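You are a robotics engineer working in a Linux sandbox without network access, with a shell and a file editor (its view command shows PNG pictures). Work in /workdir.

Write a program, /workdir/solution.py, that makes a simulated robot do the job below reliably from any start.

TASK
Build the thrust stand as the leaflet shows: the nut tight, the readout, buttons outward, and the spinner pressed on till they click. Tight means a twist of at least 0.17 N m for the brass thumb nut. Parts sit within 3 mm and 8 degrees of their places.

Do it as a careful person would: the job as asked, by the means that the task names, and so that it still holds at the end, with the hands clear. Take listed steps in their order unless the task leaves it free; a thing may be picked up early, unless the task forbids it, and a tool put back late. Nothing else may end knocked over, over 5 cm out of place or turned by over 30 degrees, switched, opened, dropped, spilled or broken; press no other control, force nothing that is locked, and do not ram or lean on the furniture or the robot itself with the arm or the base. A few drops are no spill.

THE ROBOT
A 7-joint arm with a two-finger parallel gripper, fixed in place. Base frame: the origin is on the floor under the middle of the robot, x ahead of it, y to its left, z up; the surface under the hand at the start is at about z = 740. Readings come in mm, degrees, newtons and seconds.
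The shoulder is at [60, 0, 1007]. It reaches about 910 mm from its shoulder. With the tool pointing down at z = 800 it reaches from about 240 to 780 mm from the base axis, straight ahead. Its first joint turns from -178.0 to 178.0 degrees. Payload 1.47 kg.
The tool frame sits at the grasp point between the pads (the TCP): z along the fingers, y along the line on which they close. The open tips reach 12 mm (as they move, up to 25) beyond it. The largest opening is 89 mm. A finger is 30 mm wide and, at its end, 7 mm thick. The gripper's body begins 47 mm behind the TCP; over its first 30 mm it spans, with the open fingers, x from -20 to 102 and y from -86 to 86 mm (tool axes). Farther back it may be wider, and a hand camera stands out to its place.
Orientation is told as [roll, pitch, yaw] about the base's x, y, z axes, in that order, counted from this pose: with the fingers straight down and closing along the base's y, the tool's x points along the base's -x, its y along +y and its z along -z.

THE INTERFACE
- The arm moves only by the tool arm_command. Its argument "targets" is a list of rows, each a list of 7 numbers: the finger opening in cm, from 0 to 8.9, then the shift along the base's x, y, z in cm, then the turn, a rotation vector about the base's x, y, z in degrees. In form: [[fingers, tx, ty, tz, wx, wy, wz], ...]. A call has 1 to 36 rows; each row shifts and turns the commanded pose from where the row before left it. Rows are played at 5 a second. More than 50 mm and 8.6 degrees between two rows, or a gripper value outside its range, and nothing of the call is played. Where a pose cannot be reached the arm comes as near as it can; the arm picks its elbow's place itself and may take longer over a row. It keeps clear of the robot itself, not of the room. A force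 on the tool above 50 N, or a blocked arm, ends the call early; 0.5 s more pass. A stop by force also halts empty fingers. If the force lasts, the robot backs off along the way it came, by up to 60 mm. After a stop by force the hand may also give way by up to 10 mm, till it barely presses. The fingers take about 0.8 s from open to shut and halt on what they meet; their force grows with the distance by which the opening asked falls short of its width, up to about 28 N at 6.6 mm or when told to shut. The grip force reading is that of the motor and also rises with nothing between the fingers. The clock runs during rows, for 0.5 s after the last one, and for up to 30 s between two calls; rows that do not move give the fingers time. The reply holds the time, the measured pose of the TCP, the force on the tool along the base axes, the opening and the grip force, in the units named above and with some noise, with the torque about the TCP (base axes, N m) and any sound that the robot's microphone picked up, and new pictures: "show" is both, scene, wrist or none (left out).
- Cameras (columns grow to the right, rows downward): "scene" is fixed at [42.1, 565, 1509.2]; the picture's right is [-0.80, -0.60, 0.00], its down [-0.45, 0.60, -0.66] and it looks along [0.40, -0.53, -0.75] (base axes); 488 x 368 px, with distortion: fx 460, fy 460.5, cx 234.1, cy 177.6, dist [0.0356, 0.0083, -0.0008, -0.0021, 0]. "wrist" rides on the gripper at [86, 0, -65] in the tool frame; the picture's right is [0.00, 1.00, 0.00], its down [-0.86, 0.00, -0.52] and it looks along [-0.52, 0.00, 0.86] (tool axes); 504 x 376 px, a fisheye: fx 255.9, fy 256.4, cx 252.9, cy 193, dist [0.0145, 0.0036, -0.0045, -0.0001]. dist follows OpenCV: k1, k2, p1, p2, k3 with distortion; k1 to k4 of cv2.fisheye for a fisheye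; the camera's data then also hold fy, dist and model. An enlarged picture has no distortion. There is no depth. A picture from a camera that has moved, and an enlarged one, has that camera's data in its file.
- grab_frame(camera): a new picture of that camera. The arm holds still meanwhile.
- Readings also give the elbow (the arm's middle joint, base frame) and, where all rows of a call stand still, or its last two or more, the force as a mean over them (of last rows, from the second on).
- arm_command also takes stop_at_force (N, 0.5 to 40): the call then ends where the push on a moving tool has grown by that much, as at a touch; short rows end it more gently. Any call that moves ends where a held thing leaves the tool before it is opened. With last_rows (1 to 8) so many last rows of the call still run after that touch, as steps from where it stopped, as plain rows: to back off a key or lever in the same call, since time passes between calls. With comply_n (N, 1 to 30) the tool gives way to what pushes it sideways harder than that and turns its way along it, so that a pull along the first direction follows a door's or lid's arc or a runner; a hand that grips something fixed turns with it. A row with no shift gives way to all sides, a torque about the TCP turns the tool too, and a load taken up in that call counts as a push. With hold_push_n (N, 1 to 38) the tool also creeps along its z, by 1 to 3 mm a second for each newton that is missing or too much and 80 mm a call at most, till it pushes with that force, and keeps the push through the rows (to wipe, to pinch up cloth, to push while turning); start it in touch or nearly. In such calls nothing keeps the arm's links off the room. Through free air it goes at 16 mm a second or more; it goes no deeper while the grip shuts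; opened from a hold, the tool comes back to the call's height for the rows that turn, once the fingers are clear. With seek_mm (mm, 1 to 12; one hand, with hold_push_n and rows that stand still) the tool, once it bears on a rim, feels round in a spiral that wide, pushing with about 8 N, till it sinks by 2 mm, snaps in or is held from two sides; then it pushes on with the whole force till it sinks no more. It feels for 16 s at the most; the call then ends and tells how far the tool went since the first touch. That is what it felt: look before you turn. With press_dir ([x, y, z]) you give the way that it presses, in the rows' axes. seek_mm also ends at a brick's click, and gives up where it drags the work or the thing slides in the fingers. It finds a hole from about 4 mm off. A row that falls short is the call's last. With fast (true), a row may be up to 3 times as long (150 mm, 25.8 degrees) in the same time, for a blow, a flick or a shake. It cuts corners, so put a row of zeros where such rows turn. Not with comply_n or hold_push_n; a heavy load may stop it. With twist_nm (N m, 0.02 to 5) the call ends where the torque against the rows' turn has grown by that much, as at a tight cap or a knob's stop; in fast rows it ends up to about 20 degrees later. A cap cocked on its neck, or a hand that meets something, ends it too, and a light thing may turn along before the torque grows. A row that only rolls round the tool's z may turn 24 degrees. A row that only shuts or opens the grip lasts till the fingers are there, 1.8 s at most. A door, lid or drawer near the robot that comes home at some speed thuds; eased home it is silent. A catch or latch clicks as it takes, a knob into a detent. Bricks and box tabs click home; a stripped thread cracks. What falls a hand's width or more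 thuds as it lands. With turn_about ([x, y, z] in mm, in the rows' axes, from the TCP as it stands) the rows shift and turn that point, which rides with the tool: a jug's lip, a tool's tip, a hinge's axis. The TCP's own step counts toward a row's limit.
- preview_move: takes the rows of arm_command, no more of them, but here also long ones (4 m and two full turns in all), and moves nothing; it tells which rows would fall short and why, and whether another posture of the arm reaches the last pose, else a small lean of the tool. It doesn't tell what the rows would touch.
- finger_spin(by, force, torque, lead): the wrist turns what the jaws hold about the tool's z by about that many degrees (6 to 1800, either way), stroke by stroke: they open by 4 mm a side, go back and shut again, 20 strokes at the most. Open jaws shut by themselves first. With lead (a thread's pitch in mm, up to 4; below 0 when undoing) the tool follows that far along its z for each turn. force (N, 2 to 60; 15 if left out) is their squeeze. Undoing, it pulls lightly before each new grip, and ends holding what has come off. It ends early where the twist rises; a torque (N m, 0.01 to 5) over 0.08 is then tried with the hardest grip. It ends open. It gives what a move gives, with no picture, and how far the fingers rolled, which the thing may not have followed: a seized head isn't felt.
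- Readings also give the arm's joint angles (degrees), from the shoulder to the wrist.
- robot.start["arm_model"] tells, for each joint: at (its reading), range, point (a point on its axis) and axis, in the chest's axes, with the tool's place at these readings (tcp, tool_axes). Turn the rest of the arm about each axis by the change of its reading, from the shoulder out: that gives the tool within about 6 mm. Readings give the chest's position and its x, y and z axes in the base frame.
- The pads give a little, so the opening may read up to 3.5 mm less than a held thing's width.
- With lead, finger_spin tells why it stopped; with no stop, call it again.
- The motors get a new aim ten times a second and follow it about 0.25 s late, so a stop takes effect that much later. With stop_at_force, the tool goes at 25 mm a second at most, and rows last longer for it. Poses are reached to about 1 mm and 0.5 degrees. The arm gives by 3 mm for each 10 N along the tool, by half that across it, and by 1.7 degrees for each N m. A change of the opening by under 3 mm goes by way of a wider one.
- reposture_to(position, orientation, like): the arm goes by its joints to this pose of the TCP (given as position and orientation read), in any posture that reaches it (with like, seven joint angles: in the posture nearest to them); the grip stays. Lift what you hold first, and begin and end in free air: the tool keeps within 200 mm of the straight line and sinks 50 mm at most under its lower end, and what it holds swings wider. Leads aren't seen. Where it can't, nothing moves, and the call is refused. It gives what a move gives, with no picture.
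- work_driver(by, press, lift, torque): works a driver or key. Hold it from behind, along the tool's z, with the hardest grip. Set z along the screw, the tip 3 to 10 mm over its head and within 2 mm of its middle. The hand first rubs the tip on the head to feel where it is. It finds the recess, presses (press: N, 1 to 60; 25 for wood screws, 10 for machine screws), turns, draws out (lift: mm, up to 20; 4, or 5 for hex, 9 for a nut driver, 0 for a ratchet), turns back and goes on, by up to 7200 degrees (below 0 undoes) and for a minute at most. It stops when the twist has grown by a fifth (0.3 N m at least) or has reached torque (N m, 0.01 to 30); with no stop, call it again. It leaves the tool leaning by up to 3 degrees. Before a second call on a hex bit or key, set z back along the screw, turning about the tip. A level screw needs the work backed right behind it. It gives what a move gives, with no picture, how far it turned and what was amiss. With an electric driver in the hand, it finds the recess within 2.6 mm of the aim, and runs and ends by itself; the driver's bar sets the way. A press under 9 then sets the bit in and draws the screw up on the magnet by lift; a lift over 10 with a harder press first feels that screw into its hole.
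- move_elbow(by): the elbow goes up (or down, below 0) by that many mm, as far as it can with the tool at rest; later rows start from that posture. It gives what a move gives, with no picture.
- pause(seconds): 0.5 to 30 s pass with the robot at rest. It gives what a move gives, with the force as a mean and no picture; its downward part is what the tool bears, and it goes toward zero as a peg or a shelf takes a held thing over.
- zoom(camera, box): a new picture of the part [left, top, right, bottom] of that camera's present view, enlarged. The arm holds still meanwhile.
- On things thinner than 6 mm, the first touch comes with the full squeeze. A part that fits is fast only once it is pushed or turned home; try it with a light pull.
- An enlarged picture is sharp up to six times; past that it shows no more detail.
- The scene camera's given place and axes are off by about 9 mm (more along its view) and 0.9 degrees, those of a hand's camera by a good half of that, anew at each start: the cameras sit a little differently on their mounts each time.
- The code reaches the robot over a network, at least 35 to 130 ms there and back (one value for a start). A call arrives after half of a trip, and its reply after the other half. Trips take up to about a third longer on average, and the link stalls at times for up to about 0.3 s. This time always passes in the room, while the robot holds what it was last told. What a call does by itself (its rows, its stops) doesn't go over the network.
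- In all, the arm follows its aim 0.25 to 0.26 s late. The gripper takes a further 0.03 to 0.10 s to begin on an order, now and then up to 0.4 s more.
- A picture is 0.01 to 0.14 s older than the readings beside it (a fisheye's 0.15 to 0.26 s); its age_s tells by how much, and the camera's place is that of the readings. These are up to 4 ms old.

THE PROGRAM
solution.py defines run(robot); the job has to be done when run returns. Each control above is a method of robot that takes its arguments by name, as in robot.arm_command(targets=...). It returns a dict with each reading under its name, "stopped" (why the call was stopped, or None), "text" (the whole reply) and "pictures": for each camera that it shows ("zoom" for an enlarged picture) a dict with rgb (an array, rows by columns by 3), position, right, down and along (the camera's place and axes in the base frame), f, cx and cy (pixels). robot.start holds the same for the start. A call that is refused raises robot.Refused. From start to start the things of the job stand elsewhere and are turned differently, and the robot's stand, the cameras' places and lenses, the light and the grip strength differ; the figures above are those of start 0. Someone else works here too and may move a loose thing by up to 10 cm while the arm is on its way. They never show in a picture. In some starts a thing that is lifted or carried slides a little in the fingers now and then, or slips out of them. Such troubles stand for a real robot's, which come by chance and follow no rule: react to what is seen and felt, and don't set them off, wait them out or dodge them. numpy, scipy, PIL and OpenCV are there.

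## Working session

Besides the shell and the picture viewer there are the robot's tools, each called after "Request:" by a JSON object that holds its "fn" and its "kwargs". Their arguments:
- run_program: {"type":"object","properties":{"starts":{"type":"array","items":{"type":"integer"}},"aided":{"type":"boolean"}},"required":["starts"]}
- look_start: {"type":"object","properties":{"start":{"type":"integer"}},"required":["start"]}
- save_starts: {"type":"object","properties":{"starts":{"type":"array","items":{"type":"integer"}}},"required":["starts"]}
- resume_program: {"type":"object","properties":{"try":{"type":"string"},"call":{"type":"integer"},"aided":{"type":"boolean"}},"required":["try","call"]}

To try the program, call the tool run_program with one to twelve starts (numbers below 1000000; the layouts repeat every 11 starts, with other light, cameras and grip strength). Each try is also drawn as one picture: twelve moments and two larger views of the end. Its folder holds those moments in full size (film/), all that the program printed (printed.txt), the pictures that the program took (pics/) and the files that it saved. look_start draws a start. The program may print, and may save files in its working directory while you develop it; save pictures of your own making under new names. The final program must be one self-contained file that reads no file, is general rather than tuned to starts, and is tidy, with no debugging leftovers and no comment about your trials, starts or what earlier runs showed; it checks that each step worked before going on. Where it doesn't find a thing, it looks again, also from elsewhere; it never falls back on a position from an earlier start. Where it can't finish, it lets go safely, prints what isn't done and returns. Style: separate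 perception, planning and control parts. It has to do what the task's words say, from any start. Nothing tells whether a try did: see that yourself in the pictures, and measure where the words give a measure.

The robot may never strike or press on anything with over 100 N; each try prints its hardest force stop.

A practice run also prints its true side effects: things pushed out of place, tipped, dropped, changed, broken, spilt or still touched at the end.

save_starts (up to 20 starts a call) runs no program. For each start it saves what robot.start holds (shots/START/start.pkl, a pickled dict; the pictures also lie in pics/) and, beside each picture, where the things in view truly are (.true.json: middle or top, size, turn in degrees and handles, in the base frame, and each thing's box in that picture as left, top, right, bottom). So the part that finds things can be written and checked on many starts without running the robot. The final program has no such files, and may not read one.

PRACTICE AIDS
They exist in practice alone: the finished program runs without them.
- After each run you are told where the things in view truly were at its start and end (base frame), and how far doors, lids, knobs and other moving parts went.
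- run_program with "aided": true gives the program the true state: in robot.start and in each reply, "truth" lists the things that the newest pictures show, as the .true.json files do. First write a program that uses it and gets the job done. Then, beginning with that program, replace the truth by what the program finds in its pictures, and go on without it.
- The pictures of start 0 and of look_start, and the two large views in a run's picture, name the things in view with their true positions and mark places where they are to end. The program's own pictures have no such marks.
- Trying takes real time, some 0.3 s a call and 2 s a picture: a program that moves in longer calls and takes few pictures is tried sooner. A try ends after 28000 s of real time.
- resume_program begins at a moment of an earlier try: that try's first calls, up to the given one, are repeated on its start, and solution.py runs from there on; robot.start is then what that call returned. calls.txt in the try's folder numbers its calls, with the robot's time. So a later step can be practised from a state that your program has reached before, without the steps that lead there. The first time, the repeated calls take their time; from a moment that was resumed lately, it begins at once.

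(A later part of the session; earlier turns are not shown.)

```bash
cd /workdir; sed -n 341,660p src/d_see.py
```

```text
    def peaks(self, scores, apart, least):
        """The (score, point) of the local maxima of scores, the highest first."""
        scores, size = np.float32(scores), 2 * int(apart / self.STEP) + 1
        top = (scores >= cv2.dilate(scores, np.ones((size, size), np.uint8))) & (scores > least)
        return ranked(zip(scores[top], self.points[top]))


def nearest_views(views, point, count, blockers=()):
    """Up to count views that show a point, those that show it best first."""
    around = point + grid(12, 12)
    merits = [(view.sees(around, blockers).mean() * view.scale(point), index) for index, view in enumerate(views)]
    return [views[index] for merit, index in ranked(merits)[:count] if merit > 0]


def find_base(views, table):
    """The pose of the base, found by its blue plate, or None."""
    floor, fits = Floor(views, table + 23), []
    for _, spot in floor.peaks(floor.colour("blue", 45), 100, 0.15)[:2]:
        near = nearest_views(views, spot, 4)
        starts = [pose(turn(Z * yaw), (spot[0], spot[1], table + BOARD_THICKNESS)) for yaw in range(0, 360, 6)]
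        frame = ranked(best_shift(BASE, start, near, 4, grid(36, 4)) for start in starts)[0][1]
        frame = refine(BASE, frame, near, (9, 7, 5, 4), LEVEL)
        fits.append((quality(BASE, frame, near, blur=3), frame))
    fits = ranked(fits)
    return fits[0][1] if fits and fits[0][0] > 0.25 else None


def settle_flat(shape, frame, z, views, blockers):
    """The (quality, pose) of a big thing that stands level at a height, near a pose."""
    frame = shifted(frame, Z * (z - frame[2, 3]))
    turns = [turned_about(frame, apply(frame, shape.middle), turn(Z * yaw)) for yaw in (-2, -1, 0, 1, 2)]
    frame = ranked(best_shift(shape, start, views, 2.5, grid(20, 2.5), blockers) for start in turns)[0][1]
    frame = refine(shape, frame, views, (5, 3, 2), SLIDING, blockers=blockers)
    return quality(shape, frame, views, blockers, blur=2), frame


def find_flat(shape, starts, views, reach, blockers):
    """The (quality, pose) of a big thing that stands level within reach of one of the starts."""
    results = ranked(best_shift(shape, start, views, 7, grid(reach, 9), blockers) for start in starts)
    return ranked(settle_flat(shape, frame, frame[2, 3], views, blockers) for _, frame in results[:3])[0]


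def find_board(views, base):
    starts = [base @ pose(turn(Z * yaw)) for yaw in range(-12, 13, 3)]
    return find_flat(BOARD, starts, views, 90, [(BASE, base)])[1]


def find_leaflet(views, base):
    """The pose of the leaflet, which leans behind the board, or None."""
    places = product(range(-20, 21, 4), (-120, 0, 120))
    starts = [base @ pose(turn(Z * yaw), (x, 250, -BOARD_THICKNESS)) for yaw, x in places]
    score, frame = find_flat(LEAFLET, starts, views, 100, ())
    return frame if score > 0.2 else None


def find_clutter(views, table, blockers):
    """The points of the table that are covered by coloured things too big to be parts of the kit."""
    floor = Floor(views, table + CLUTTER_HEIGHT / 2, blockers)
    cover = floor.mean(lambda view, _: view.colours[:COLOURS.index("blue")].max(0))
    discs = [cv2.getStructuringElement(cv2.MORPH_ELLIPSE, (size, size)) for size in (3, 13)]
    mask = cv2.morphologyEx((cover > 0.4).astype(np.uint8), cv2.MORPH_CLOSE, discs[0])
    for contour in cv2.findContours(mask, cv2.RETR_EXTERNAL, cv2.CHAIN_APPROX_SIMPLE)[0]:
        cv2.drawContours(mask, [contour], 0, 1, cv2.FILLED)
    points = floor.points[cv2.morphologyEx(mask, cv2.MORPH_OPEN, discs[1]) > 0]
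    return cKDTree(points[:, :2]) if len(points) else None


def likely_spots(part, floor, scene):
    """The (score, point) where a part may lie, the likeliest first: by its colour, else by its outline."""
    size = part.shape.high - part.shape.low
    if part.colour == "white":
        scores = floor.mean(lambda view, scale: view.bumps(size[0] / 2 * scale))
    elif part.colour:
        scores = floor.colour(part.colour, 0.5 * part.shape.radius)
    else:
        scores = floor.bars(size[0], size[1] - 1)
    return floor.peaks(scores * scene.plausibility(floor.points), 20, 0.03)


def resting(shape, up, yaw, point):
    """The pose of a shape that lies with its direction up on top, its middle over a point of a surface."""
    rotation = turn(Z * yaw) @ aligning(up, Z)
    middle = rotation @ shape.middle
    return pose(rotation, (point[0] - middle[0], point[1] - middle[1], point[2] - (shape.points @ up).min()))


def rest_of(part, frame):
    """The direction of the part, in its own frame, that would be on top if it lay level."""
    up = frame[2, :3]
    if part.turns == 0 and abs(up[2]) < 0.7:
        return unit(up * (1, 1, 0))
    return max((X, -X, Y, -Y, Z, -Z), key=lambda direction: direction @ up)


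def levelled(part, frame):
    """The pose turned about the part's middle till it lies level."""
    return turned_about(frame, apply(frame, part.shape.middle), aligning(frame[:3, :3] @ rest_of(part, frame), Z))


def rough_poses(part, point, levels, views, reach, blockers, rests):
    """(Agreement, pose) of a part that rests on one of levels within reach of a point, the best first."""
    shape, results = part.shape, []
    blur = float(np.clip(shape.radius / 9, 1.5, 3))
    shifts = grid(reach, 1.3 * blur, np.subtract(levels, levels[0]))
    for up in rests:
        span = 360 if abs(up[2]) < 0.99 else 360 / part.turns if part.turns else 1
        for yaw in np.arange(0, span, 10 if shape.radius > 25 else 15):
            frame = resting(shape, up, yaw, (point[0], point[1], levels[0]))
            results.append(best_shift(shape, frame, views, blur, shifts, blockers))
    return ranked(results)


def polish(part, frame, views, blockers, reaches=(3, 2, 1.3, 0.8, 0.8)):
    """Fits a part both level and freely, and gives the quality and pose of the one that the views bear out."""
    free = refine(part.shape, frame, views, reaches, blockers=blockers)
    level = refine(part.shape, levelled(part, free), views, reaches[1:], LEVEL, blockers=blockers)
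    free_quality, level_quality = (quality(part.shape, fit, views, blockers) for fit in (free, level))
    return (free_quality, free) if free_quality > level_quality + 0.05 else (level_quality, level)


def best_lean(shape, frame, views, blockers):
    """The best (agreement, pose) that is reached by leaning and shifting a pose step by step."""
    blur = float(np.clip(shape.radius / 15, 1, 1.5))
    shifts = grid(3.5 * blur, 1.2 * blur, np.arange(-3, 4) * 1.2 * blur)
    best = (0.0, frame)
    for _ in range(3):
        leans = [turned_about(best[1], apply(best[1], shape.middle), turn(lean)) for lean in grid(12, 12)]
        before, best = best, ranked(best_shift(shape, lean, views, blur, shifts, blockers) for lean in leans)[0]
        if best[0] < 1.05 * before[0] or np.allclose(best[1][:3, :3], before[1][:3, :3]):
            break
    return best


def exact_pose(part, rough, views, blockers):
    """The best (quality, pose) that grows out of rough poses when the part may also lie aslant."""
    seeds = []
    for _, frame in rough:
        if len(seeds) < 4 and all(np.linalg.norm(turn_of(frame[:3, :3] @ s[:3, :3].T)) > 25 for s in seeds):
            seeds.append(frame)
    fits = ranked(best_lean(part.shape, seed, views, blockers) for seed in seeds)
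    return ranked(polish(part, frame, views, blockers) for score, frame in fits if score >= 0.75 * fits[0][0])[0]


def right_way_round(part, fit, views, blockers):
    """The best (quality, pose) among a fit and its half turns, for a part whose body looks alike both ways."""
    if part.core is None:
        return fit
    twins = [polish(part, nudged(fit[1], np.r_[0, 0, 0, 180 * axis], part.core * Z), views, blockers, (2, 1.3, 0.8))
             for axis in (X, Y, Z)[:1 if part.turns != 1 else 3]]
    return ranked([fit] + [(score - 0.01, frame) for score, frame in twins])[0]


@dataclass
class Scene:
    """What is known of the work place.

    places holds the poses of the parts that have been seen; headroom is the height over the table that
    the hand keeps on its way, for the sake of what has not been seen or has been moved since.
    """
    table: float = TABLE_HEIGHT
    base: np.ndarray = None
    board: np.ndarray = None
    leaflet: np.ndarray = None
    peg: np.ndarray = None
    clutter: cKDTree = None
    headroom: float = UNKNOWN_HEADROOM
    places: dict = field(default_factory=dict)
    fitted: list = field(default_factory=list)

    def things(self, skip=None):
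        """The (shape, pose) of all that stands on the board or the table."""
        things = [(BASE, self.base), (LEAFLET, self.leaflet), (PEG, self.peg)]
        things += [(part.shape, frame) for part, frame in self.places.items() if part is not skip]
        return [thing for thing in things if thing[1] is not None]

    def middle(self, part):
        return apply(self.places[part], part.shape.middle)

    def plausibility(self, points):
        """How likely a loose part is to lie at points: less so on the base, and far from the board."""
        beyond = np.abs(apply(inverse(self.board), points)[..., :2]) - np.divide(BOARD_SIZE, 2)
        on_base = (np.abs(apply(inverse(self.base), points)[..., :2]) < BASE.high[:2]).all(-1)
        return np.where(on_base, 0.7, 1) / (1 + (np.linalg.norm(beyond.clip(0), axis=-1) / 200) ** 2)

    def levels(self, part, point, radius):
        """The heights at which a part may rest within radius of a point."""
        if self.is_over_seat(part, point, 12) and point[2] > self.seats(part)[0][2, 3]:
            return list(self.seats(part)[0][2, 3] + np.arange(0, part.entry + 2, 4.0))
        decks = [(other.shape, self.places[other], 20.0) for other in (CELL, READOUT) if other in self.fitted]
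        levels, covered = [], False
        for shape, frame, top in decks + [(BASE, self.base, BASE_THICKNESS), (BOARD, self.board, 0.0)]:
            outside = np.max(np.abs(apply(inverse(frame), point) - shape.middle)[:2] - (shape.high - shape.middle)[:2])
            if outside < radius and not covered:
                levels.append(frame[2, 3] + top)
            covered |= outside < -radius
        return levels + [self.table] * (not covered)

    def over_levels(self, part, frame):
        """How far a part's lowest point is over each of the levels on which it may rest."""
        lowest = apply(frame, part.shape.points)[:, 2].min()
        return [lowest - level for level in self.levels(part, apply(frame, part.shape.middle), part.shape.radius)]

    def clearance(self, points, radii=0.0, skip=None):
        """The least room, up to FAR, between balls and all but the part skip.

        The table and the board count as a little farther off, since a light touch of them does no harm.
        """
        radii = np.broadcast_to(radii, len(points))
        least = min(FAR, (points[:, 2] - radii).min() - self.table + GROUND_ALLOWANCE)
        for shape, frame in self.things(skip) + [(BOARD, self.board)] * (self.board is not None):
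            local = apply(inverse(frame), points)
            near = np.maximum(shape.low - local, local - shape.high).max(1) < FAR + radii
            if near.any():
                room = (shape.distance(local[near]) - radii[near]).min()
                least = min(least, room + GROUND_ALLOWANCE * (shape is BOARD))
        above = points[:, 2] - radii - self.table - CLUTTER_HEIGHT
        low = above < FAR
        if self.clutter is not None and low.any():
            aside = self.clutter.query(points[low, :2], distance_upper_bound=FAR + LINK_RADIUS)[0] - radii[low]
            least = min(least, np.maximum(aside, above[low]).min())
        return float(least)

    def seats(self, part):
        """The poses at which a part sits right, on its parent as that was last seen."""
        carrier = self.base if part.parent is None else self.places[part.parent]
        rotation = carrier[:3, :3] if part.turns == 4 else self.base[:3, :3]
        count = part.turns or 12
        return [pose(rotation @ turn(Z * 360 * index / count), apply(carrier, part.place)) for index in range(count)]

    def is_over_seat(self, part, point, within):
        """Whether a point is over or under the middle of a part's seat, once that seat has been built."""
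        if part.parent is not None and part.parent not in self.fitted:
            return False
        return np.linalg.norm((apply(self.seats(part)[0], part.shape.middle) - point)[:2]) < within

    def nearest_seat(self, part, frame):
        return min(self.seats(part), key=lambda seat: angle_between(seat[:3, 0], frame[:3, 0]))

    def misfit(self, part):
        """How far a part is from its seat: sideways, upward, in degrees of tilt and in degrees of twist."""
        frame = self.places[part]
        seat = self.nearest_seat(part, frame)
        offset, twist = (frame - seat)[:3, 3], angle_between(frame[:3, 0], seat[:3, 0]) * (part.turns > 0)
        return float(np.linalg.norm(offset[:2])), float(offset[2]), angle_between(frame[:3, 2], Z), twist

    def is_taken(self, point, part):
        """Whether a known thing that could be mistaken for a part stands at a point."""
        if self.clutter is not None and self.clutter.query(point[:2])[0] < 10:
            return True
        unlike = [other.shape for other in self.fitted if part.colour and other.colour != part.colour]
        return any(shape.distance(apply(inverse(frame), [point - 8 * Z]))[0] < 6
                   for shape, frame in self.things(part) if shape is not BASE and shape not in unlike)


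def sight_part(part, floor, scene, tried=()):
    """The (merit, pose) of the best match for a part in wide views, away from the points tried."""
    def is_new(point):
        return all(np.linalg.norm((point - other)[:2]) > 15 + 0.3 * part.shape.radius for other in tried)

    spots = (found for found in likely_spots(part, floor, scene) if is_new(found[1]))
    spots = list(islice((found for found in spots if not scene.is_taken(found[1], part)), 4))
    best = (0.0, None)
    for score, spot in spots:
        views, trust = nearest_views(floor.views, spot, 3, scene.things(part)), np.sqrt(score / spots[0][0])
        merit, frame = fit_part(part, spot, 10 + 0.35 * part.shape.radius, views, scene, 0.75 * best[0] / trust)
        if trust * merit > best[0] and is_new(apply(frame, part.shape.middle)):
            best = trust * merit, frame
        if best[0] > SURE:
            break
    return best


def fit_part(part, point, reach, views, scene, least=0.0):
    """The best (quality, pose) of a part that rests within reach of a point; it is tried upright first."""
    blockers, levels = scene.things(part), scene.levels(part, point, part.shape.radius + reach)
    best = (0.0, None)
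    for rests in (part.rests[:1], part.rests[1:]):
        rough = rough_poses(part, point, levels, views, reach, blockers, rests)
        if rough and rough[0][0] > max(least, 0.75 * best[0], 0.12):
            fit = exact_pose(part, rough, views, blockers)
            best = fit if fit[0] > 1.1 * best[0] else best
        if best[0] > SURE:
            break
    return best


def grounded(part, frame, views, scene):
    """The pose of a loose part, set exactly on the level that it stands on."""
    gap, lean = min(scene.over_levels(part, frame), key=abs), angle_between(frame[2, :3], rest_of(part, frame))
    if abs(gap) > 2.5 or lean > 0.5 or scene.is_over_seat(part, apply(frame, part.shape.middle), 12):
        return frame
    return refine(part.shape, shifted(frame, -gap * Z), views, (1.3, 0.8, 0.8), SLIDING, blockers=scene.things(part))


def held_pose(part, expected, view, anywhere=False):
    """The (quality, pose) of a part between the pads that has sagged a little, or that may have slid anywhere.

    One view hardly tells a shift along the line of sight, so a small shift is put down to gravity.
    """
    shape, across = part.shape, view.tool[:3, 1]
    ahead = unit(np.cross(across, Z))
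    axes, pad = np.c_[ahead, across, np.cross(ahead, across)], apply(view.tool, Z * 18)
    if anywhere:
        starts = [turned_about(expected, pad, turn(across * angle)) for angle in range(-30, 31, 3)]
        shifts = grid(18, 1.2)[:, [0, 2, 1]]
    else:
        starts = [expected @ pose(turn(Z * angle)) for angle in (range(-12, 13, 2) if part is PROPELLER else [0])]
        shifts = np.outer(np.arange(-6, 2.1, 0.5), Z)
    start = ranked(best_shift(shape, start, [view], 1.0, shifts @ axes.T) for start in starts)[0][1]
    stiffness = np.array([0.05 if anywhere else 8.0, 0.5, 0.05, 0.5, 0.1, 0.5])
    fit = refine(shape, start, [view], (2, 1.5, 1.5, 1.2, 1, 1), stiffness, axes)
    return quality(shape, fit, [view]), fit
```

```bash
cd /workdir; cat src/e_plan.py
```

```text
# ======================================================================================================
# Planning
# ======================================================================================================

STANDOFF = 55.0
LIFT = 45.0
RAKE_STROKE = 40.0
STRAIGHTEST_ELBOW = 45.0
SIGHT = turn(-Y * (CAMERA_TILT - 6)) @ Z


class Chain:
    """The arm's joints and links, from the model that the robot gives."""

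    def __init__(self, start):
        model = start["arm_model"]
        chest = pose(np.transpose(start["chest axes"]), start["chest position"])
        self.at, self.limits = np.array(model["at"]), np.array(model["range"])
        self.points, self.axes = apply(chest, model["point"]), unit(model["axis"]) @ chest[:3, :3].T
        self.tool = chest @ pose(np.transpose(model["tool_axes"]), model["tcp"])
        self.shoulder = self.points[0]
        stretched = np.where(np.arange(7) == 3, STRAIGHTEST_ELBOW, self.at)
        self.span = np.linalg.norm(self.forward(stretched)[1][5] - self.shoulder)
        wrist = apply(inverse(self.tool), self.points[5])
        self.wrist_back, self.wrist_aside = -wrist[2], np.linalg.norm(wrist[:2])

    def forward(self, angles):
        """The tool's pose, and a point and the direction of each joint's axis."""
        frame, points, axes = np.eye(4), [], []
        for point, axis, rotation in zip(self.points, self.axes, turn(self.axes * (angles - self.at)[:, None])):
            points.append(frame[:3, :3] @ point + frame[:3, 3])
            axes.append(frame[:3, :3] @ axis)
            frame = turned_about(np.eye(4), points[-1], frame[:3, :3] @ rotation @ frame[:3, :3].T) @ frame
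        return frame @ self.tool, np.array(points), np.array(axes)

    def azimuth(self, point):
        return heading(point - self.shoulder)

    def yaw_of(self, tool, last_joint=0.0):
        """The tool's turn about the vertical, counted on past a full turn as the last joint allows."""
        yaw = turn_of(aligning(tool[:3, 2], -Z) @ tool[:3, :3] @ TOOL_DOWN)[2]
        middle = self.azimuth(tool[:3, 3]) - 180 - last_joint
        return middle + wrapped(yaw - middle)

    def spans(self, tools):
        """Whether the arm is long enough for a pose, or for each of many."""
        axis = tools[..., :3, 2]
        offset = tools[..., :3, 3] - self.wrist_back * axis - self.shoulder
        aside = np.linalg.norm(np.cross(offset, axis), axis=-1) - self.wrist_aside
        return np.hypot((offset * axis).sum(-1), aside) < self.span

    def solve(self, tool, angles=None):
        """Joint angles that reach a pose with the elbow high and some room left at every joint, or None."""
        if not self.spans(tool):
            return None
        if angles is None:
            azimuth = self.azimuth(tool[:3, 3])
            angles = np.array([azimuth, 15, 0, 100, 0, 50, azimuth - self.yaw_of(tool) - 180])
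        for _ in range(30):
            frame, points, axes = self.forward(angles)
            error = np.r_[tool[:3, 3] - frame[:3, 3], 4 * turn_of(tool[:3, :3] @ frame[:3, :3].T)]
            if np.linalg.norm(error) < 1.5:
                inside = (angles > self.limits[:, 0] + 8) & (angles < self.limits[:, 1] - 8)
                easy = angles[3] > STRAIGHTEST_ELBOW and abs(angles[2]) < 30
                return angles if inside.all() and easy else None
            rates = np.r_[np.radians(np.cross(axes, frame[:3, 3] - points)).T, 4 * axes.T]
            reluctance = np.diag([0.02, 0.02, 1.0, 0.02, 0.05, 0.02, 0.02])
            step = np.linalg.solve(rates.T @ rates + reluctance, rates.T @ error - 0.03 * np.eye(7)[2] * angles[2])
            angles = angles + step / max(1, np.abs(step).max() / 25)
        return None

    def links(self, angles):
        """The middles of balls that cover the forearm and the wrist."""
        frame, points, _ = self.forward(angles)
        corners = [points[3], points[5], apply(frame, -245 * Z), apply(frame, -170 * Z)]
        return np.concatenate([np.linspace(a, b, count) for a, b, count in zip(corners, corners[1:], (7, 2, 2))])

    def way(self, start, goal, fractions, last_joint=0.0):
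        """Poses along the straight way from start to goal, turning the way round that the last joint can go."""
        ends = [np.r_[frame[:3, 3], turn_of(aligning(-Z, frame[:3, 2])), self.yaw_of(frame, joint)]
                for frame, joint in ((start, last_joint), (goal, 0.0))]
        if abs(wrapped(ends[1][6] - ends[0][6])) < 3 and abs(last_joint) > 120:
            ends[1][6] = ends[0][6] + wrapped(ends[1][6] - ends[0][6])
        states = ends[0] + np.outer(fractions, ends[1] - ends[0])
        return [pose(turn(state[3:6]) @ turn(Z * state[6]) @ TOOL_DOWN, state[:3]) for state in states]

    def effort(self, start, goal, last_joint=0.0):
        """How far, in mm, and by how many degrees the tool has to go from start to goal."""
        poses = self.way(start, goal, np.linspace(0, 1, 5), last_joint)
        degrees = sum(np.linalg.norm(turn_of(b[:3, :3] @ a[:3, :3].T)) for a, b in zip(poses, poses[1:]))
        return float(np.linalg.norm(goal[:3, 3] - start[:3, 3])), float(degrees)


@dataclass
class Load:
    """A part in the fingers, with its pose in the tool's frame."""
    part: Part
    frame: np.ndarray
    width: float


@dataclass
class Move:
    """A way to take a part: the tool's pose in the part's frame, and where the part is to go."""
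    grip: np.ndarray
    width: float
    opening: float
    goal: np.ndarray
    fits: bool


class Grips:
    """All the ways to hold a part: the tool's poses in its frame, with their widths and costs."""

    def __init__(self, part):
        tools, widths, costs = [], [], []
        for hold, side in product(part.holds, (1, -1)):
            y = side * hold.axis
            for z in turn(np.outer(np.arange(0, 360, 7.5), y)) @ (X if abs(y[2]) > 0.5 else -Z):
                x = np.cross(y, z)
                for aside, deeper in product((0, 6, -6, 10, -10), (0, 4, -1.5)):
                    origin = hold.spot - z * (tip_reach(hold.width) - hold.depth - deeper) - x * aside
                    tools.append(pose(np.c_[x, y, z], origin))
                    widths.append(hold.width)
                    costs.append(hold.cost + 0.2 * aside ** 2 + (6 if deeper else 0))
        self.part, self.tools, self.widths, self.costs = part, np.array(tools), np.array(widths), np.array(costs)

    def tilts(self, up):
        """The tool's angles from the vertical when the part's direction up is on top."""
        return np.degrees(np.arccos(np.clip(-self.tools[:, :3, 2] @ up, -1, 1)))

    def over_ground(self, up):
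        """How far the hand's lowest corners stay over a flat surface under the part."""
        heights = np.zeros(len(self.tools))
        for width in np.unique(self.widths):
            these = self.widths == width
            corners = np.concatenate([box_surface(middle, np.array(size), 1e3)
                                      for middle, size in finger_boxes(width) + BODY_BOXES])
            heights[these] = (up @ self.tools[these, :3, :3] @ corners.T).min(1) + self.tools[these, :3, 3] @ up
        return heights - (self.part.shape.points @ up).min()

    def usable(self, up):
        return (self.tilts(up) < 68) & (self.over_ground(up) > 0.5)

    def turns_needed(self, up):
        """How many times the part has to be put down before it stands upright, 3 for more than twice."""
        if up[2] > 0.9:
            return 0
        usable = self.usable(up)
        after = [stand for stand in self.part.stands if (usable & self.usable(stand)).any()]
        if any(stand[2] > 0.9 for stand in after):
            return 1
        return 2 if any((self.usable(stand) & self.usable(Z)).any() for stand in after) else 3


grips_of = cache(Grips)


class Planner:
    """Chooses poses and ways that the arm can reach without touching what the scene holds."""

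    def __init__(self, chain, scene):
        self.chain, self.scene = chain, scene

    def _hand(self, tool, opening, load=None):
        points, radii = hand_points(round(opening))
        if load:
            held = apply(load.frame, load.part.shape.points[::3])
            points, radii = np.r_[points, held], np.r_[radii, np.zeros(len(held))]
        return apply(tool, points), radii

    def clearance(self, tools, opening, skip=None, load=None, least=-np.inf):
        """The least room around the hand and the arm along poses; it stops counting once that is under least."""
        room = min(self.scene.clearance(*self._hand(tools[0], opening, load), skip), FAR)
        angles = None
        for index, tool in enumerate(tools):
            if index:
                room = min(room, self.scene.clearance(*self._hand(tool, opening, load), skip))
            if room < least:
                break
            angles = self.chain.solve(tool, angles)
            if angles is None:
                return -np.inf
            room = min(room, self.scene.clearance(self.chain.links(angles), LINK_RADIUS, skip))
        return room

    def raised(self, tool, opening, load, extra):
        """The pose over tool that keeps the headroom, drawn toward the arm as far as its reach needs."""
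        lowest = self._hand(tool, opening, load)[0][:, 2].min()
        headroom = CARRY_HEADROOM if load else self.scene.headroom
        tool = shifted(tool, Z * max(0.0, self.scene.table + headroom + extra - lowest))
        inward = -facing(self.chain.azimuth(tool[:3, 3]))
        for pull in range(0, 200, 25):
            if self.chain.solve(shifted(tool, pull * inward)) is not None:
                return shifted(tool, pull * inward)
        return tool

    def route(self, start, goal, opening, load, last_joint):
        """The corners of a clear way from start to goal, the lowest one found, or None."""
        skip = load.part if load else None
        ends = min(self.scene.clearance(*self._hand(tool, opening, load), skip) for tool in (start, goal))
        for extra, inward in product((0, 40, 80, 130, 190), (False, True)):
            corners = [self.raised(tool, opening, load, extra) for tool in (start, goal)]
            if inward:
                middle = self.chain.way(*corners, [0.5], last_joint)[0]
                middle[:2, 3] = (self.chain.shoulder + 430 * facing(self.chain.azimuth(middle[:3, 3])))[:2]
                corners.insert(1, self.raised(middle, opening, load, extra))
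            corners.append(goal)
            legs = zip([start] + corners, corners, [last_joint, last_joint] + [0.0] * 2)
            needs = [min(8.0, ends - 1)] + [14.0] * (len(corners) - 2) + [min(8.0, ends - 1)]
            if all(self._leg_is_clear(*leg, opening, load, need) for leg, need in zip(legs, needs)):
                return corners
        return None

    def _leg_is_clear(self, start, goal, last_joint, opening, load, need):
        length, degrees = self.chain.effort(start, goal, last_joint)
        if length + degrees < 1:
            return True
        count = 2 + int(length / 25 + degrees / 12)
        tools = self.chain.way(start, goal, np.arange(1, count + 1) / count, last_joint)
        skip = load.part if load else None
        if abs(last_joint) > 140:
            awkward = [tool for tool in tools[:-1] if self.chain.solve(tool) is None]
            if any(self.scene.clearance(*self._hand(tool, opening, load), skip) < need for tool in awkward):
                return False
            tools = tools[len(awkward):]
        return self.clearance(tools, opening, skip, load, need) >= need

    def viewpoints(self, point, distance, cost_of, part=None):
        """Tool poses that give a view of a point, or of a part there; the cheapest by cost_of(tool, roll, pitch) first."""
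        wanted, options = point + grid(10, 10), []
        if part:
            wanted = apply(self.scene.places[part], part.shape.points[::len(part.shape.points) // 25])
        for roll, pitch, farther in product(range(20, 341, 20), (25, 12, 0, -12, -25), (0, 50, 110)):
            rotation = turn(Z * (self.chain.azimuth(point) - roll)) @ turn(Y * pitch) @ TOOL_DOWN
            tool = pose(rotation, point - rotation @ ((distance + farther) * SIGHT + CAMERA_IN_TOOL[:3, 3]))
            hidden = 1 - unhidden((tool @ CAMERA_IN_TOOL)[:3, 3], wanted, self.scene.things(part)).mean()
            if hidden < 0.7:
                options.append((-cost_of(tool, roll, pitch) - 2 * farther - 250 * hidden, tool))
        for _, tool in ranked(options):
            lowest = self._hand(tool, MAX_OPENING)[0][:, 2].min()
            if lowest > self.scene.table + self.scene.headroom - 10 and self.clearance([tool], MAX_OPENING, least=16) >= 16:
                yield tool

    def opening_for(self, part, frame, grip, width, need):
        """The opening with which the hand gets to a grip, and lifts the part, with need to spare, or None."""
        tool, closed = frame @ grip, round(width + 1)
        if part.shape.distance(apply(grip, hand_points(closed)[0])).min() < 0:
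            return None
        if self.clearance([shifted(tool, Z * up) for up in (0, LIFT / 2, LIFT)], closed, part, least=need) < need:
            return None
        approach = [tool @ pose(origin=-Z * back) for back in (0, 15, 32, STANDOFF)]
        for opening in np.minimum(width + np.array([18, 13, 9, 6]), MAX_OPENING):
            if opening - width >= min(2 * need, MAX_OPENING - width):
                if self.clearance(approach, opening, part, least=need) >= need:
                    return float(opening)
        return None

    def can_leave(self, part, goal, grip, width, need):
        """Whether the hand can bring a part down to goal, open, and draw back."""
        tool = goal @ grip
        opening = min(width + 10, MAX_OPENING)
        back = [tool @ pose(origin=-Z * distance) for distance in (0, 25, STANDOFF)]
        return all(self.clearance(tools, wide, part, least=need) >= need
                   for tools, wide in ((back, opening), ([tool, shifted(tool, Z * (LIFT + part.entry))], width)))

    def seat_for(self, part, grip, width, near, need=2.5):
        """The seat that the hand can serve with a grip with the least turn from the pose near, or None."""
        def cost(seat):
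            yaw = self.chain.yaw_of(seat @ grip)
            return abs(yaw - self.chain.yaw_of(near)) + 1.5 * abs(self.chain.azimuth(seat[:3, 3]) - yaw - 180)

        seats = sorted(self.scene.seats(part), key=cost)
        return next((seat for seat in seats if self.can_leave(part, seat, grip, width, need)), None)

    def free_spots(self, part, near):
        """Places on the board, in easy reach, with the most room around them."""
        spots = []
        for spot in apply(self.scene.board, grid(240, 20)):
            border = np.min(np.divide(BOARD_SIZE, 2) - np.abs(apply(inverse(self.scene.board), spot)[:2]))
            reach = np.linalg.norm((spot - self.chain.shoulder)[:2])
            if border > part.shape.radius and 300 < reach < 660:
                room = min(shape.distance(apply(inverse(frame), [spot + 10 * Z]))[0]
                           for shape, frame in self.scene.things(part))
                if room > part.shape.radius + 12:
                    spots.append((min(room, 100) - 0.1 * abs(reach - 540) - 0.05 * np.linalg.norm(spot - near), spot))
        chosen = []
        for _, spot in ranked(spots):
            if len(chosen) < 3 and all(np.linalg.norm(spot - other) > 80 for other in chosen):
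                chosen.append(spot)
        return chosen

    def stand_for(self, part, up, grip, width, spots, need=2.5):
        """A pose on one of spots, with the direction up on top, at which a grip can leave a part, or None."""
        for swing, spot in product((0, 30, -30, 60, -60, 90, -90, 135, -135, 180), spots):
            tool = resting(part.shape, up, 0, spot) @ grip
            leaning = angle_between(tool[:3, 2], -Z) > 5
            yaw = self.chain.azimuth(spot) + swing - heading(tool[:3, 2] if leaning else tool[:3, 0])
            goal = resting(part.shape, up, yaw, spot)
            if self.can_leave(part, goal, grip, width, need):
                return goal
        return None

    def next_move(self, part, failed):
        """The next move that brings a part nearer to its seat, or None; failed lists tool poses to avoid.

        A part that cannot be taken from straight above is first put down where, and as, it can be. It is
        fitted with a slanting hand only where that has not helped.
        """
        frame, grips = self.scene.places[part], grips_of(part)
        up, spots = frame[2, :3], self.free_spots(part, frame[:3, 3])
        costs = grips.costs + 0.01 * grips.tilts(up) ** 2
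        for index, grip in enumerate(grips.tools if failed else ()):
            costs[index] += 60 * sum(np.abs(frame @ grip - tool)[:3].max(0) @ (3, 3, 3, 0.1) < 1.5 for tool in failed)
        usable, slant = grips.usable(up) & self.chain.spans(frame @ grips.tools), grips.tilts(Z)
        turns = grips.turns_needed(rest_of(part, frame))
        stands = sorted(part.stands + (rest_of(part, frame),) * (turns > 0), key=grips.turns_needed)
        plans = [(None, usable & (slant < 1))]
        plans += [(stand, usable & grips.usable(stand)) for stand in stands if grips.turns_needed(stand) <= turns]
        handy = any(np.linalg.norm((spot - self.scene.middle(part))[:2]) < 30 for spot in spots)
        rank = 1 + sum(grips.turns_needed(stand) < turns for stand in stands) if handy else len(plans)
        plans.insert(rank, (None, usable & (slant >= 1) & (slant < 95)))
        for (stand, allowed), need in product(plans, (5.0, 2.5)):
            total = costs + 0.01 * grips.tilts(Z if stand is None else stand) ** 2
            for index in [index for index in np.argsort(total) if allowed[index]][:400]:
                grip, width = grips.tools[index], grips.widths[index]
                opening = self.opening_for(part, frame, grip, width, need)
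                if opening:
                    goal = (self.seat_for(part, grip, width, frame @ grip) if stand is None
                            else self.stand_for(part, stand, grip, width, spots))
                    if goal is not None:
                        return Move(grip, width, opening, goal, stand is None)
        return None

    def rake_for(self, part):
        """The ends of a level stroke of the shut fingers that pushes a hemmed-in part into the open, or None."""
        scene, middle = self.scene, self.scene.middle(part)
        points = apply(scene.places[part], part.shape.points)
        foot, top = points[:, 2].min(), points[:, 2].max()

        def merit(way):
            room = min(scene.clearance(points + share * RAKE_STROKE * way + 6 * Z, skip=part) for share in (0.4, 1))
            return room - 0.03 * np.linalg.norm(middle + RAKE_STROKE * way - scene.board[:3, 3])

        ways = sorted((facing(angle) for angle in range(0, 360, 20)), key=merit, reverse=True)
        for way, rise, back, flip in product(ways, (4, 11, 18), (10, 18, 28), (90, -90)):
            origin = middle + way * (((points - middle) @ way).min() - back)
            start = pose(turn(Z * (heading(way) + flip)) @ TOOL_DOWN, (*origin[:2], foot + rise + tip_reach(0)))
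            end = shifted(start, way * (RAKE_STROKE + back - 7))
            if (foot + rise < top - 1.5 and self.clearance([start, shifted(start, Z * LIFT)], 0, least=2) >= 2
                    and self.clearance(self.chain.way(start, end, (0.3, 0.6, 1)), 0, part, least=2) >= 2):
                return start, end
        return None

    def swing_for(self, near):
        """The poses by which fingers astride one blade turn the propeller into line, or None."""
        frame = self.scene.places[PROPELLER]
        seat = self.scene.nearest_seat(PROPELLER, frame)
        twist = wrapped(heading(frame[:3, 0]) - heading(seat[:3, 0]))
        options = []
        for blade, flip in product((1, -1), (0, 180)):
            end = seat @ pose(turn(Z * flip) @ TOOL_DOWN, (blade * BLADE_GRIP, 0, tip_reach(BLADE_WIDTH) - 2))
            angles = np.linspace(twist, 0, 2 + int(abs(twist) / 10))
            tools = [turned_about(end, seat[:3, 3], turn(Z * angle)) for angle in angles]
            yaws = [self.chain.yaw_of(tool) for tool in (near, tools[0], tools[-1])]
            if abs(yaws[2] - yaws[1]) < 100 and self.clearance(tools, BLADE_WIDTH + 10, PROPELLER, least=2) >= 2:
                options.append((-abs(yaws[1] - yaws[0]), tools))
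        return ranked(options)[0][1] if options else None
```

```bash
cd /workdir; sed -n 1,330p src/f_act.py
```

```text
# ======================================================================================================
# Control
# ======================================================================================================

class Trouble(Exception):
    """A step did not go as planned."""


class Arm:
    """Moves the tool by poses, in the base frame as the wrist camera gives it."""
    ROWS_IN_CALL = 36

    def __init__(self, robot):
        self.robot, self.reading, self.chain, self.rig = robot, robot.start, Chain(robot.start), Rig()
        self.biases, self.sounds = [], []
        self._note_bias(robot.start["pictures"]["wrist"])
        self.aim, self.grip = self.tool, min(self.opening, MAX_OPENING)

    def _read_tool(self):
        rotation = Rotation.from_euler("xyz", self.reading["orientation"], degrees=True).as_matrix()
        return pose(rotation @ TOOL_DOWN, self.reading["position"])

    def _note_bias(self, picture):
        seen, read = given_tool(picture), self._read_tool()
        self.biases.append(np.r_[seen[:3, 3] - read[:3, 3], turn_of(seen[:3, :3] @ read[:3, :3].T)])

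    @property
    def tool(self):
        bias, read = np.median(self.biases, 0), self._read_tool()
        return pose(turn(bias[3:]) @ read[:3, :3], read[:3, 3] + bias[:3])

    @property
    def opening(self):
        return self.reading["gripper_width"]

    @property
    def angles(self):
        return np.array(self.reading["joint angles"])

    @property
    def is_holding(self):
        return self.grip == 0 and self.opening > 5

    def _note(self, reply):
        self.reading = reply
        if reply.get("heard"):
            self.sounds.append(str(reply["heard"]))
        if reply["stopped"]:
            self.aim = self.tool
        return reply["stopped"]

    def _play(self, poses, **options):
        """Goes through poses, one for each row; gives the reason if that was stopped."""
        for first in range(0, len(poses), self.ROWS_IN_CALL):
            rows = []
            for target in poses[first:first + self.ROWS_IN_CALL]:
                shift, rotation = target[:3, 3] - self.aim[:3, 3], target[:3, :3] @ self.aim[:3, :3].T
                rows.append(np.round(np.r_[self.grip / 10, shift / 10, turn_of(rotation)], 5).tolist())
                self.aim = target
            stopped = self._note(self.robot.arm_command(targets=rows, **options))
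            if stopped:
                return stopped
        return None

    def _eased(self, start, goal, step, last_joint):
        length, degrees = self.chain.effort(start, goal, last_joint)
        if length + degrees < 0.05:
            return []
        count = int(np.ceil(max(length / step, degrees / 7.5))) + 2
        speeds = np.minimum(3, np.minimum(np.arange(count) + 1, count - np.arange(count)))
        return self.chain.way(start, goal, np.cumsum(speeds) / speeds.sum(), last_joint)

    def travel(self, corners, step=45.0, opening=None):
        """Goes through free air by corners and comes to rest; the opening changes after the first leg."""
        legs = [self._eased(start, goal, step, joint) for start, goal, joint
                in zip([self.aim] + corners, corners, [self.angles[6]] * 2 + [0.0] * len(corners))]
        legs[-1] += [corners[-1]] * 2
        for leg in legs:
            held = self.opening if self.is_holding and opening is None else None
            if stopped := self._play(leg):
                raise Trouble(stopped)
            if held and abs(self.opening - held) > 2.5:
                raise Trouble("it has slipped in the fingers")
            self.grip = self.grip if opening is None else opening
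        missed = np.linalg.norm((self.tool - self.aim)[:3, 3])
        self._correct_aim()
        if missed > 15:
            raise Trouble("the arm did not get there")

    def _correct_aim(self):
        """Learns by how much the robot's own aim differs from this one; small differences are mostly friction."""
        tool = self.tool
        shift, rotation = (tool - self.aim)[:3, 3], turn_of(tool[:3, :3] @ self.aim[:3, :3].T)
        share = 1.0 if np.linalg.norm(shift) > 4 or np.linalg.norm(rotation) > 2 else 0.35
        self.aim = pose(turn(share * rotation) @ self.aim[:3, :3], self.aim[:3, 3] + share * shift)

    def feel(self, goal, force, step=2.0):
        """Goes slowly toward goal till the tool meets a force; tells whether it met one."""
        count = max(1, int(np.ceil(self.chain.effort(self.aim, goal, self.angles[6])[0] / step)))
        stopped = self._play(self.chain.way(self.aim, goal, np.arange(1, count + 1) / count, self.angles[6]),
                             stop_at_force=force)
        if stopped and "force" not in stopped:
            raise Trouble(stopped)
        return bool(stopped)

    def push(self, force, rows=8):
        """Presses straight down with a force, giving way to all sides, then eases off."""
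        for newtons, count in ((force, rows), (1, 4)):
            self._play([self.aim] * count, hold_push_n=newtons, press_dir=[0, 0, -1], comply_n=1.5)
        self.aim = self.tool

        """Opens the fingers to a width, or shuts them with their full force at 0."""
        self.grip = float(opening)
        self._play([self.aim] * 2)

    def spin(self, degrees, lead, torque):
        """Screws what is between the fingers; tells whether the twist rose to torque."""
        stopped = self._note(self.robot.finger_spin(by=degrees, force=15, torque=torque, lead=lead))
        self.aim, self.grip = self.tool, self.opening
        return bool(stopped) and "twist" in stopped

    def raise_elbow(self):
        """Brings the elbow back up if the arm has let it sink."""
        angles = self.chain.solve(self.tool)
        sunk = 0 if angles is None else self.chain.forward(angles)[1][3, 2] - self.reading["elbow"][2]
        if sunk > 15:
            with suppress(self.robot.Refused):
                self._note(self.robot.move_elbow(by=float(sunk + 10)))

    def reposture(self, goal):
        """Goes by the joints to a pose in wide free air, in the posture that the plans count on."""
        angles = self.chain.solve(goal)
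        orientation = Rotation.from_matrix(goal[:3, :3] @ TOOL_DOWN).as_euler("xyz", degrees=True)
        with suppress(self.robot.Refused):
            self._note(self.robot.reposture_to(position=goal[:3, 3].tolist(), orientation=orientation.tolist(),
                                               like=angles.tolist()))
            self.aim = self.tool

    def picture(self, point, radius):
        """An enlarged wrist picture of what lies within radius of a point."""
        lens = self.robot.start["pictures"]["wrist"]
        height, width = lens["rgb"].shape[:2]
        local = apply(inverse(self.tool @ CAMERA_IN_TOOL @ self.rig.correction), point)
        middle = (lens["cx"], lens["cy"]) + lens["f"] * np.radians(angle_between(local, Z)) * unit(local[:2])
        half = int(np.clip(lens["f"] * np.arctan(radius / np.linalg.norm(local)), 42, height / 2 - 1))
        left, top = (int(np.clip(at - half, 0, size - 2 * half)) for at, size in zip(middle, (width, height)))
        picture = self.robot.zoom(camera="wrist", box=[left, top, left + 2 * half, top + 2 * half])["pictures"]["zoom"]
        self._note_bias(picture)
        return View(picture, self.rig, self.opening)


class Eyes:
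    """Takes the pictures that keep the scene up to date."""
    WIDE = 420.0
    CLOSE = 195.0
    CREDIBLE = 0.33

    def __init__(self, arm, scene, planner):
        self.arm, self.scene, self.planner = arm, scene, planner
        self.close_views, self.last_seen, self.is_oriented = {}, {}, False

    def go(self, goal, opening=None, load=None):
        """Takes the hand to a pose by a clear way."""
        if not load and abs(self.arm.angles[2]) > 60:
            self.stand_clear()
        width = load.width if load else opening
        corners = self.planner.route(self.arm.tool, goal, width, load, self.arm.angles[6])
        if corners is None:
            raise Trouble("there is no clear way")
        self.arm.travel(corners, 30.0 if load else 45.0, opening)
        self.arm.raise_elbow()

    def stand_clear(self):
        """Lifts the empty hand over the whole stand, and sets the arm's posture right if it has drifted."""
        arm, chain = self.arm, self.arm.chain
        with suppress(Trouble):
            arm.travel([self.planner.raised(arm.tool, arm.opening, None, STAND_HEADROOM - self.scene.headroom)], 30)
        if chain.solve(arm.tool) is None or abs(arm.angles[2]) > 40:
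            azimuth = chain.azimuth(arm.tool[:3, 3])
            spot = chain.shoulder * (1, 1, 0) + 400 * facing(azimuth) + Z * (self.scene.table + 360)
            with suppress(Trouble):
                arm.travel([pose(arm.tool[:3, :3], spot)], 30)
            arm.reposture(pose(turn(Z * (azimuth - 180)) @ TOOL_DOWN, spot))

    def look(self, point, radius, distance, wish, part=None):
        """A view of a point from the free viewpoint that suits wish(sight, roll, pitch) best, or None."""
        start = self.arm.tool
        yaw = self.arm.chain.yaw_of(start, self.arm.angles[6])

        def cost(tool, roll, pitch):
            swing = abs(self.arm.chain.azimuth(point) - roll - yaw)
            return wish(tool[:3, :3] @ SIGHT, roll, pitch) + 0.3 * swing + 0.1 * np.linalg.norm((tool - start)[:3, 3])

        for tool in islice(self.planner.viewpoints(point, distance, cost, part), 4):
            with suppress(Trouble):
                self.go(tool, MAX_OPENING)
                return self.arm.picture(point, radius)
        return None

    def overlook(self, points, slant=0.0):
        """Wide views from above onto points."""
        def wish(sight, *_):
            return 3 * abs(angle_between(sight, -Z) - slant)

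        self.stand_clear()
        return [view for point in points if (view := self.look(point, 240, self.WIDE, wish))]

    def whole_table(self, offset=0):
        rows = ((-90 - offset, range(360 + offset, -400 - offset, -180)), (130 + offset, range(-360, 400, 180)))
        return apply(self.scene.base, [(x, y, 0) for y, xs in rows for x in xs])

    def survey(self):
        """Finds the base, the board, the leaflet and the parts, and corrects the camera's mount on the way."""
        scene, views = self.scene, []
        scene.places, scene.base, scene.headroom = {}, None, UNKNOWN_HEADROOM
        for azimuth in (15, -25, 55, 0, 35, -60):
            views += self.overlook([self.arm.chain.shoulder * (1, 1, 0) + 500 * facing(azimuth) + scene.table * Z])
            scene.base = find_base(views, scene.table)
            if scene.base is not None:
                break
        else:
            raise LookupError("the base is not to be found")
        views += self.overlook(self.whole_table())
        scene.base = refine(BASE, scene.base, nearest_views(views, scene.base[:3, 3], 6), (12, 9, 7, 5, 4), LEVEL)
        scene.leaflet = find_leaflet(views, scene.base)
        headroom = LOOSE_HEADROOM if scene.leaflet is not None else UNKNOWN_HEADROOM / 2
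        scene.headroom = STAND_HEADROOM if scene.fitted else headroom
        self.calibrate()
        for part in scene.fitted:
            self.place(part, scene.seats(part)[0])
        scene.headroom = headroom
        if scene.leaflet is not None:
            scene.leaflet = settle_flat(LEAFLET, scene.leaflet, scene.table, views, ())[1]
        scene.board = find_board(views, scene.base)
        scene.clutter = find_clutter(views, scene.table, scene.things())
        self.take_stock(views)
        self.is_oriented = True

    def calibrate(self):
        scene = self.scene
        stances = [(90, 25), (90, -12), (180, 0), (270, -12), (270, 25), (330, 0)]
        if self.arm.angles[6] > 0:
            stances = [(360 - roll, pitch) for roll, pitch in stances]
        views = [self.look(apply(scene.base, 20 * Z), 105, 230,
                           lambda _, roll, pitch: 2 * abs(roll - stance[0]) + 6 * abs(pitch - stance[1]))
                 for stance in stances]
        views = [view for view in views if view]
        scene.base = calibrate(self.arm.rig, scene.base, views)
        scene.table = scene.base[2, 3] - BOARD_THICKNESS
        if quality(BASE, scene.base, views) < self.CREDIBLE:
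            raise Trouble("the base does not look as it should")

    def take_stock(self, views, skip=None):
        """Looks in wide views for the loose parts that are unknown or no longer where they were."""
        scene = self.scene
        floor = Floor(views, scene.table + 23, [thing for thing in scene.things() if thing[0] is LEAFLET])
        for part in sorted(set(STEPS) - {skip}, key=lambda part: (part.colour not in COLOURS, -part.shape.radius)):
            if part in scene.places:
                near = nearest_views(views, scene.middle(part), 3, scene.things(part))
                if (part in scene.fitted or len(near) < 2
                        or quality(part.shape, scene.places[part], near, scene.things(part), 2.0) > 0.3):
                    continue
            merit, frame = sight_part(part, floor, scene)
            if merit > 0.25:
                self.place(part, frame)
        return floor

    def place(self, part, frame, views=()):
        self.scene.places[part], self.close_views[part] = frame, list(views)

    def lose(self, part, point):
        self.scene.places.pop(part, None)
        self.last_seen[part] = point

    def close_look(self, part, point, others):
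        """A near view of a part from another side than the views others."""
        def wish(sight, *_):
            apart = [angle_between(sight, point - view.eye) for view in others]
            return 2 * abs(angle_between(sight, -Z) - 32) + 8 * sum(max(0.0, 48 - angle) for angle in apart)

        return self.look(point, part.shape.radius + 24, self.CLOSE, wish, part)

    def inspect(self, part):
        """Measures a part from near; tells whether it is about where it was thought to be."""
        scene, views, point, score = self.scene, [], self.scene.middle(part), 0.0
        for count in (2, 3):
            for _ in range(count - len(views)):
                views += filter(None, [self.close_look(part, point, views)])
            if not views:
                break
            score, frame = polish(part, scene.places[part], views, scene.things(part))
            if score < SURE or not self.close_views[part]:
                found = fit_part(part, point, 14, views, scene)
                score, frame = found if found[0] > score + 0.02 else (score, frame)
            if part not in scene.fitted:
                score, frame = right_way_round(part, (score, frame), views, scene.things(part))
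            if score > SURE or score < 0.7 * self.CREDIBLE:
                break
        if score < self.CREDIBLE or max(scene.over_levels(part, frame)) < -4:
            self.lose(part, point)
            return False
        self.place(part, grounded(part, frame, views, scene), views)
        return True

    def locate(self, part):
        """Measures a part; if it is not where it was, looks around there and then over the whole table."""
        scene = self.scene
        if part in scene.places and self.inspect(part):
            return
        searches = [(self.whole_table(), 10), (self.whole_table(80), 25)]
        if (last := self.last_seen.get(part)) is not None:
            around = [(*(last + 80 * facing(angle))[:2], scene.table) for angle in (45, 135, 225, 315)]
            searches.insert(0, (np.array(around), 0))
        for points, slant in searches:
            floor, tried = self.take_stock(self.overlook(points, slant), part), []
            for _ in range(3):
                merit, frame = sight_part(part, floor, scene, tried)
                if merit < 0.15:
                    break
                self.place(part, frame)
                tried.append(scene.middle(part))
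                if self.inspect(part):
                    return
            if last is not None and scene.is_over_seat(part, last, 40):
                self.place(part, scene.seats(part)[0])
                if self.inspect(part):
                    return
        raise LookupError(f"the {part.name} is not to be found")
```

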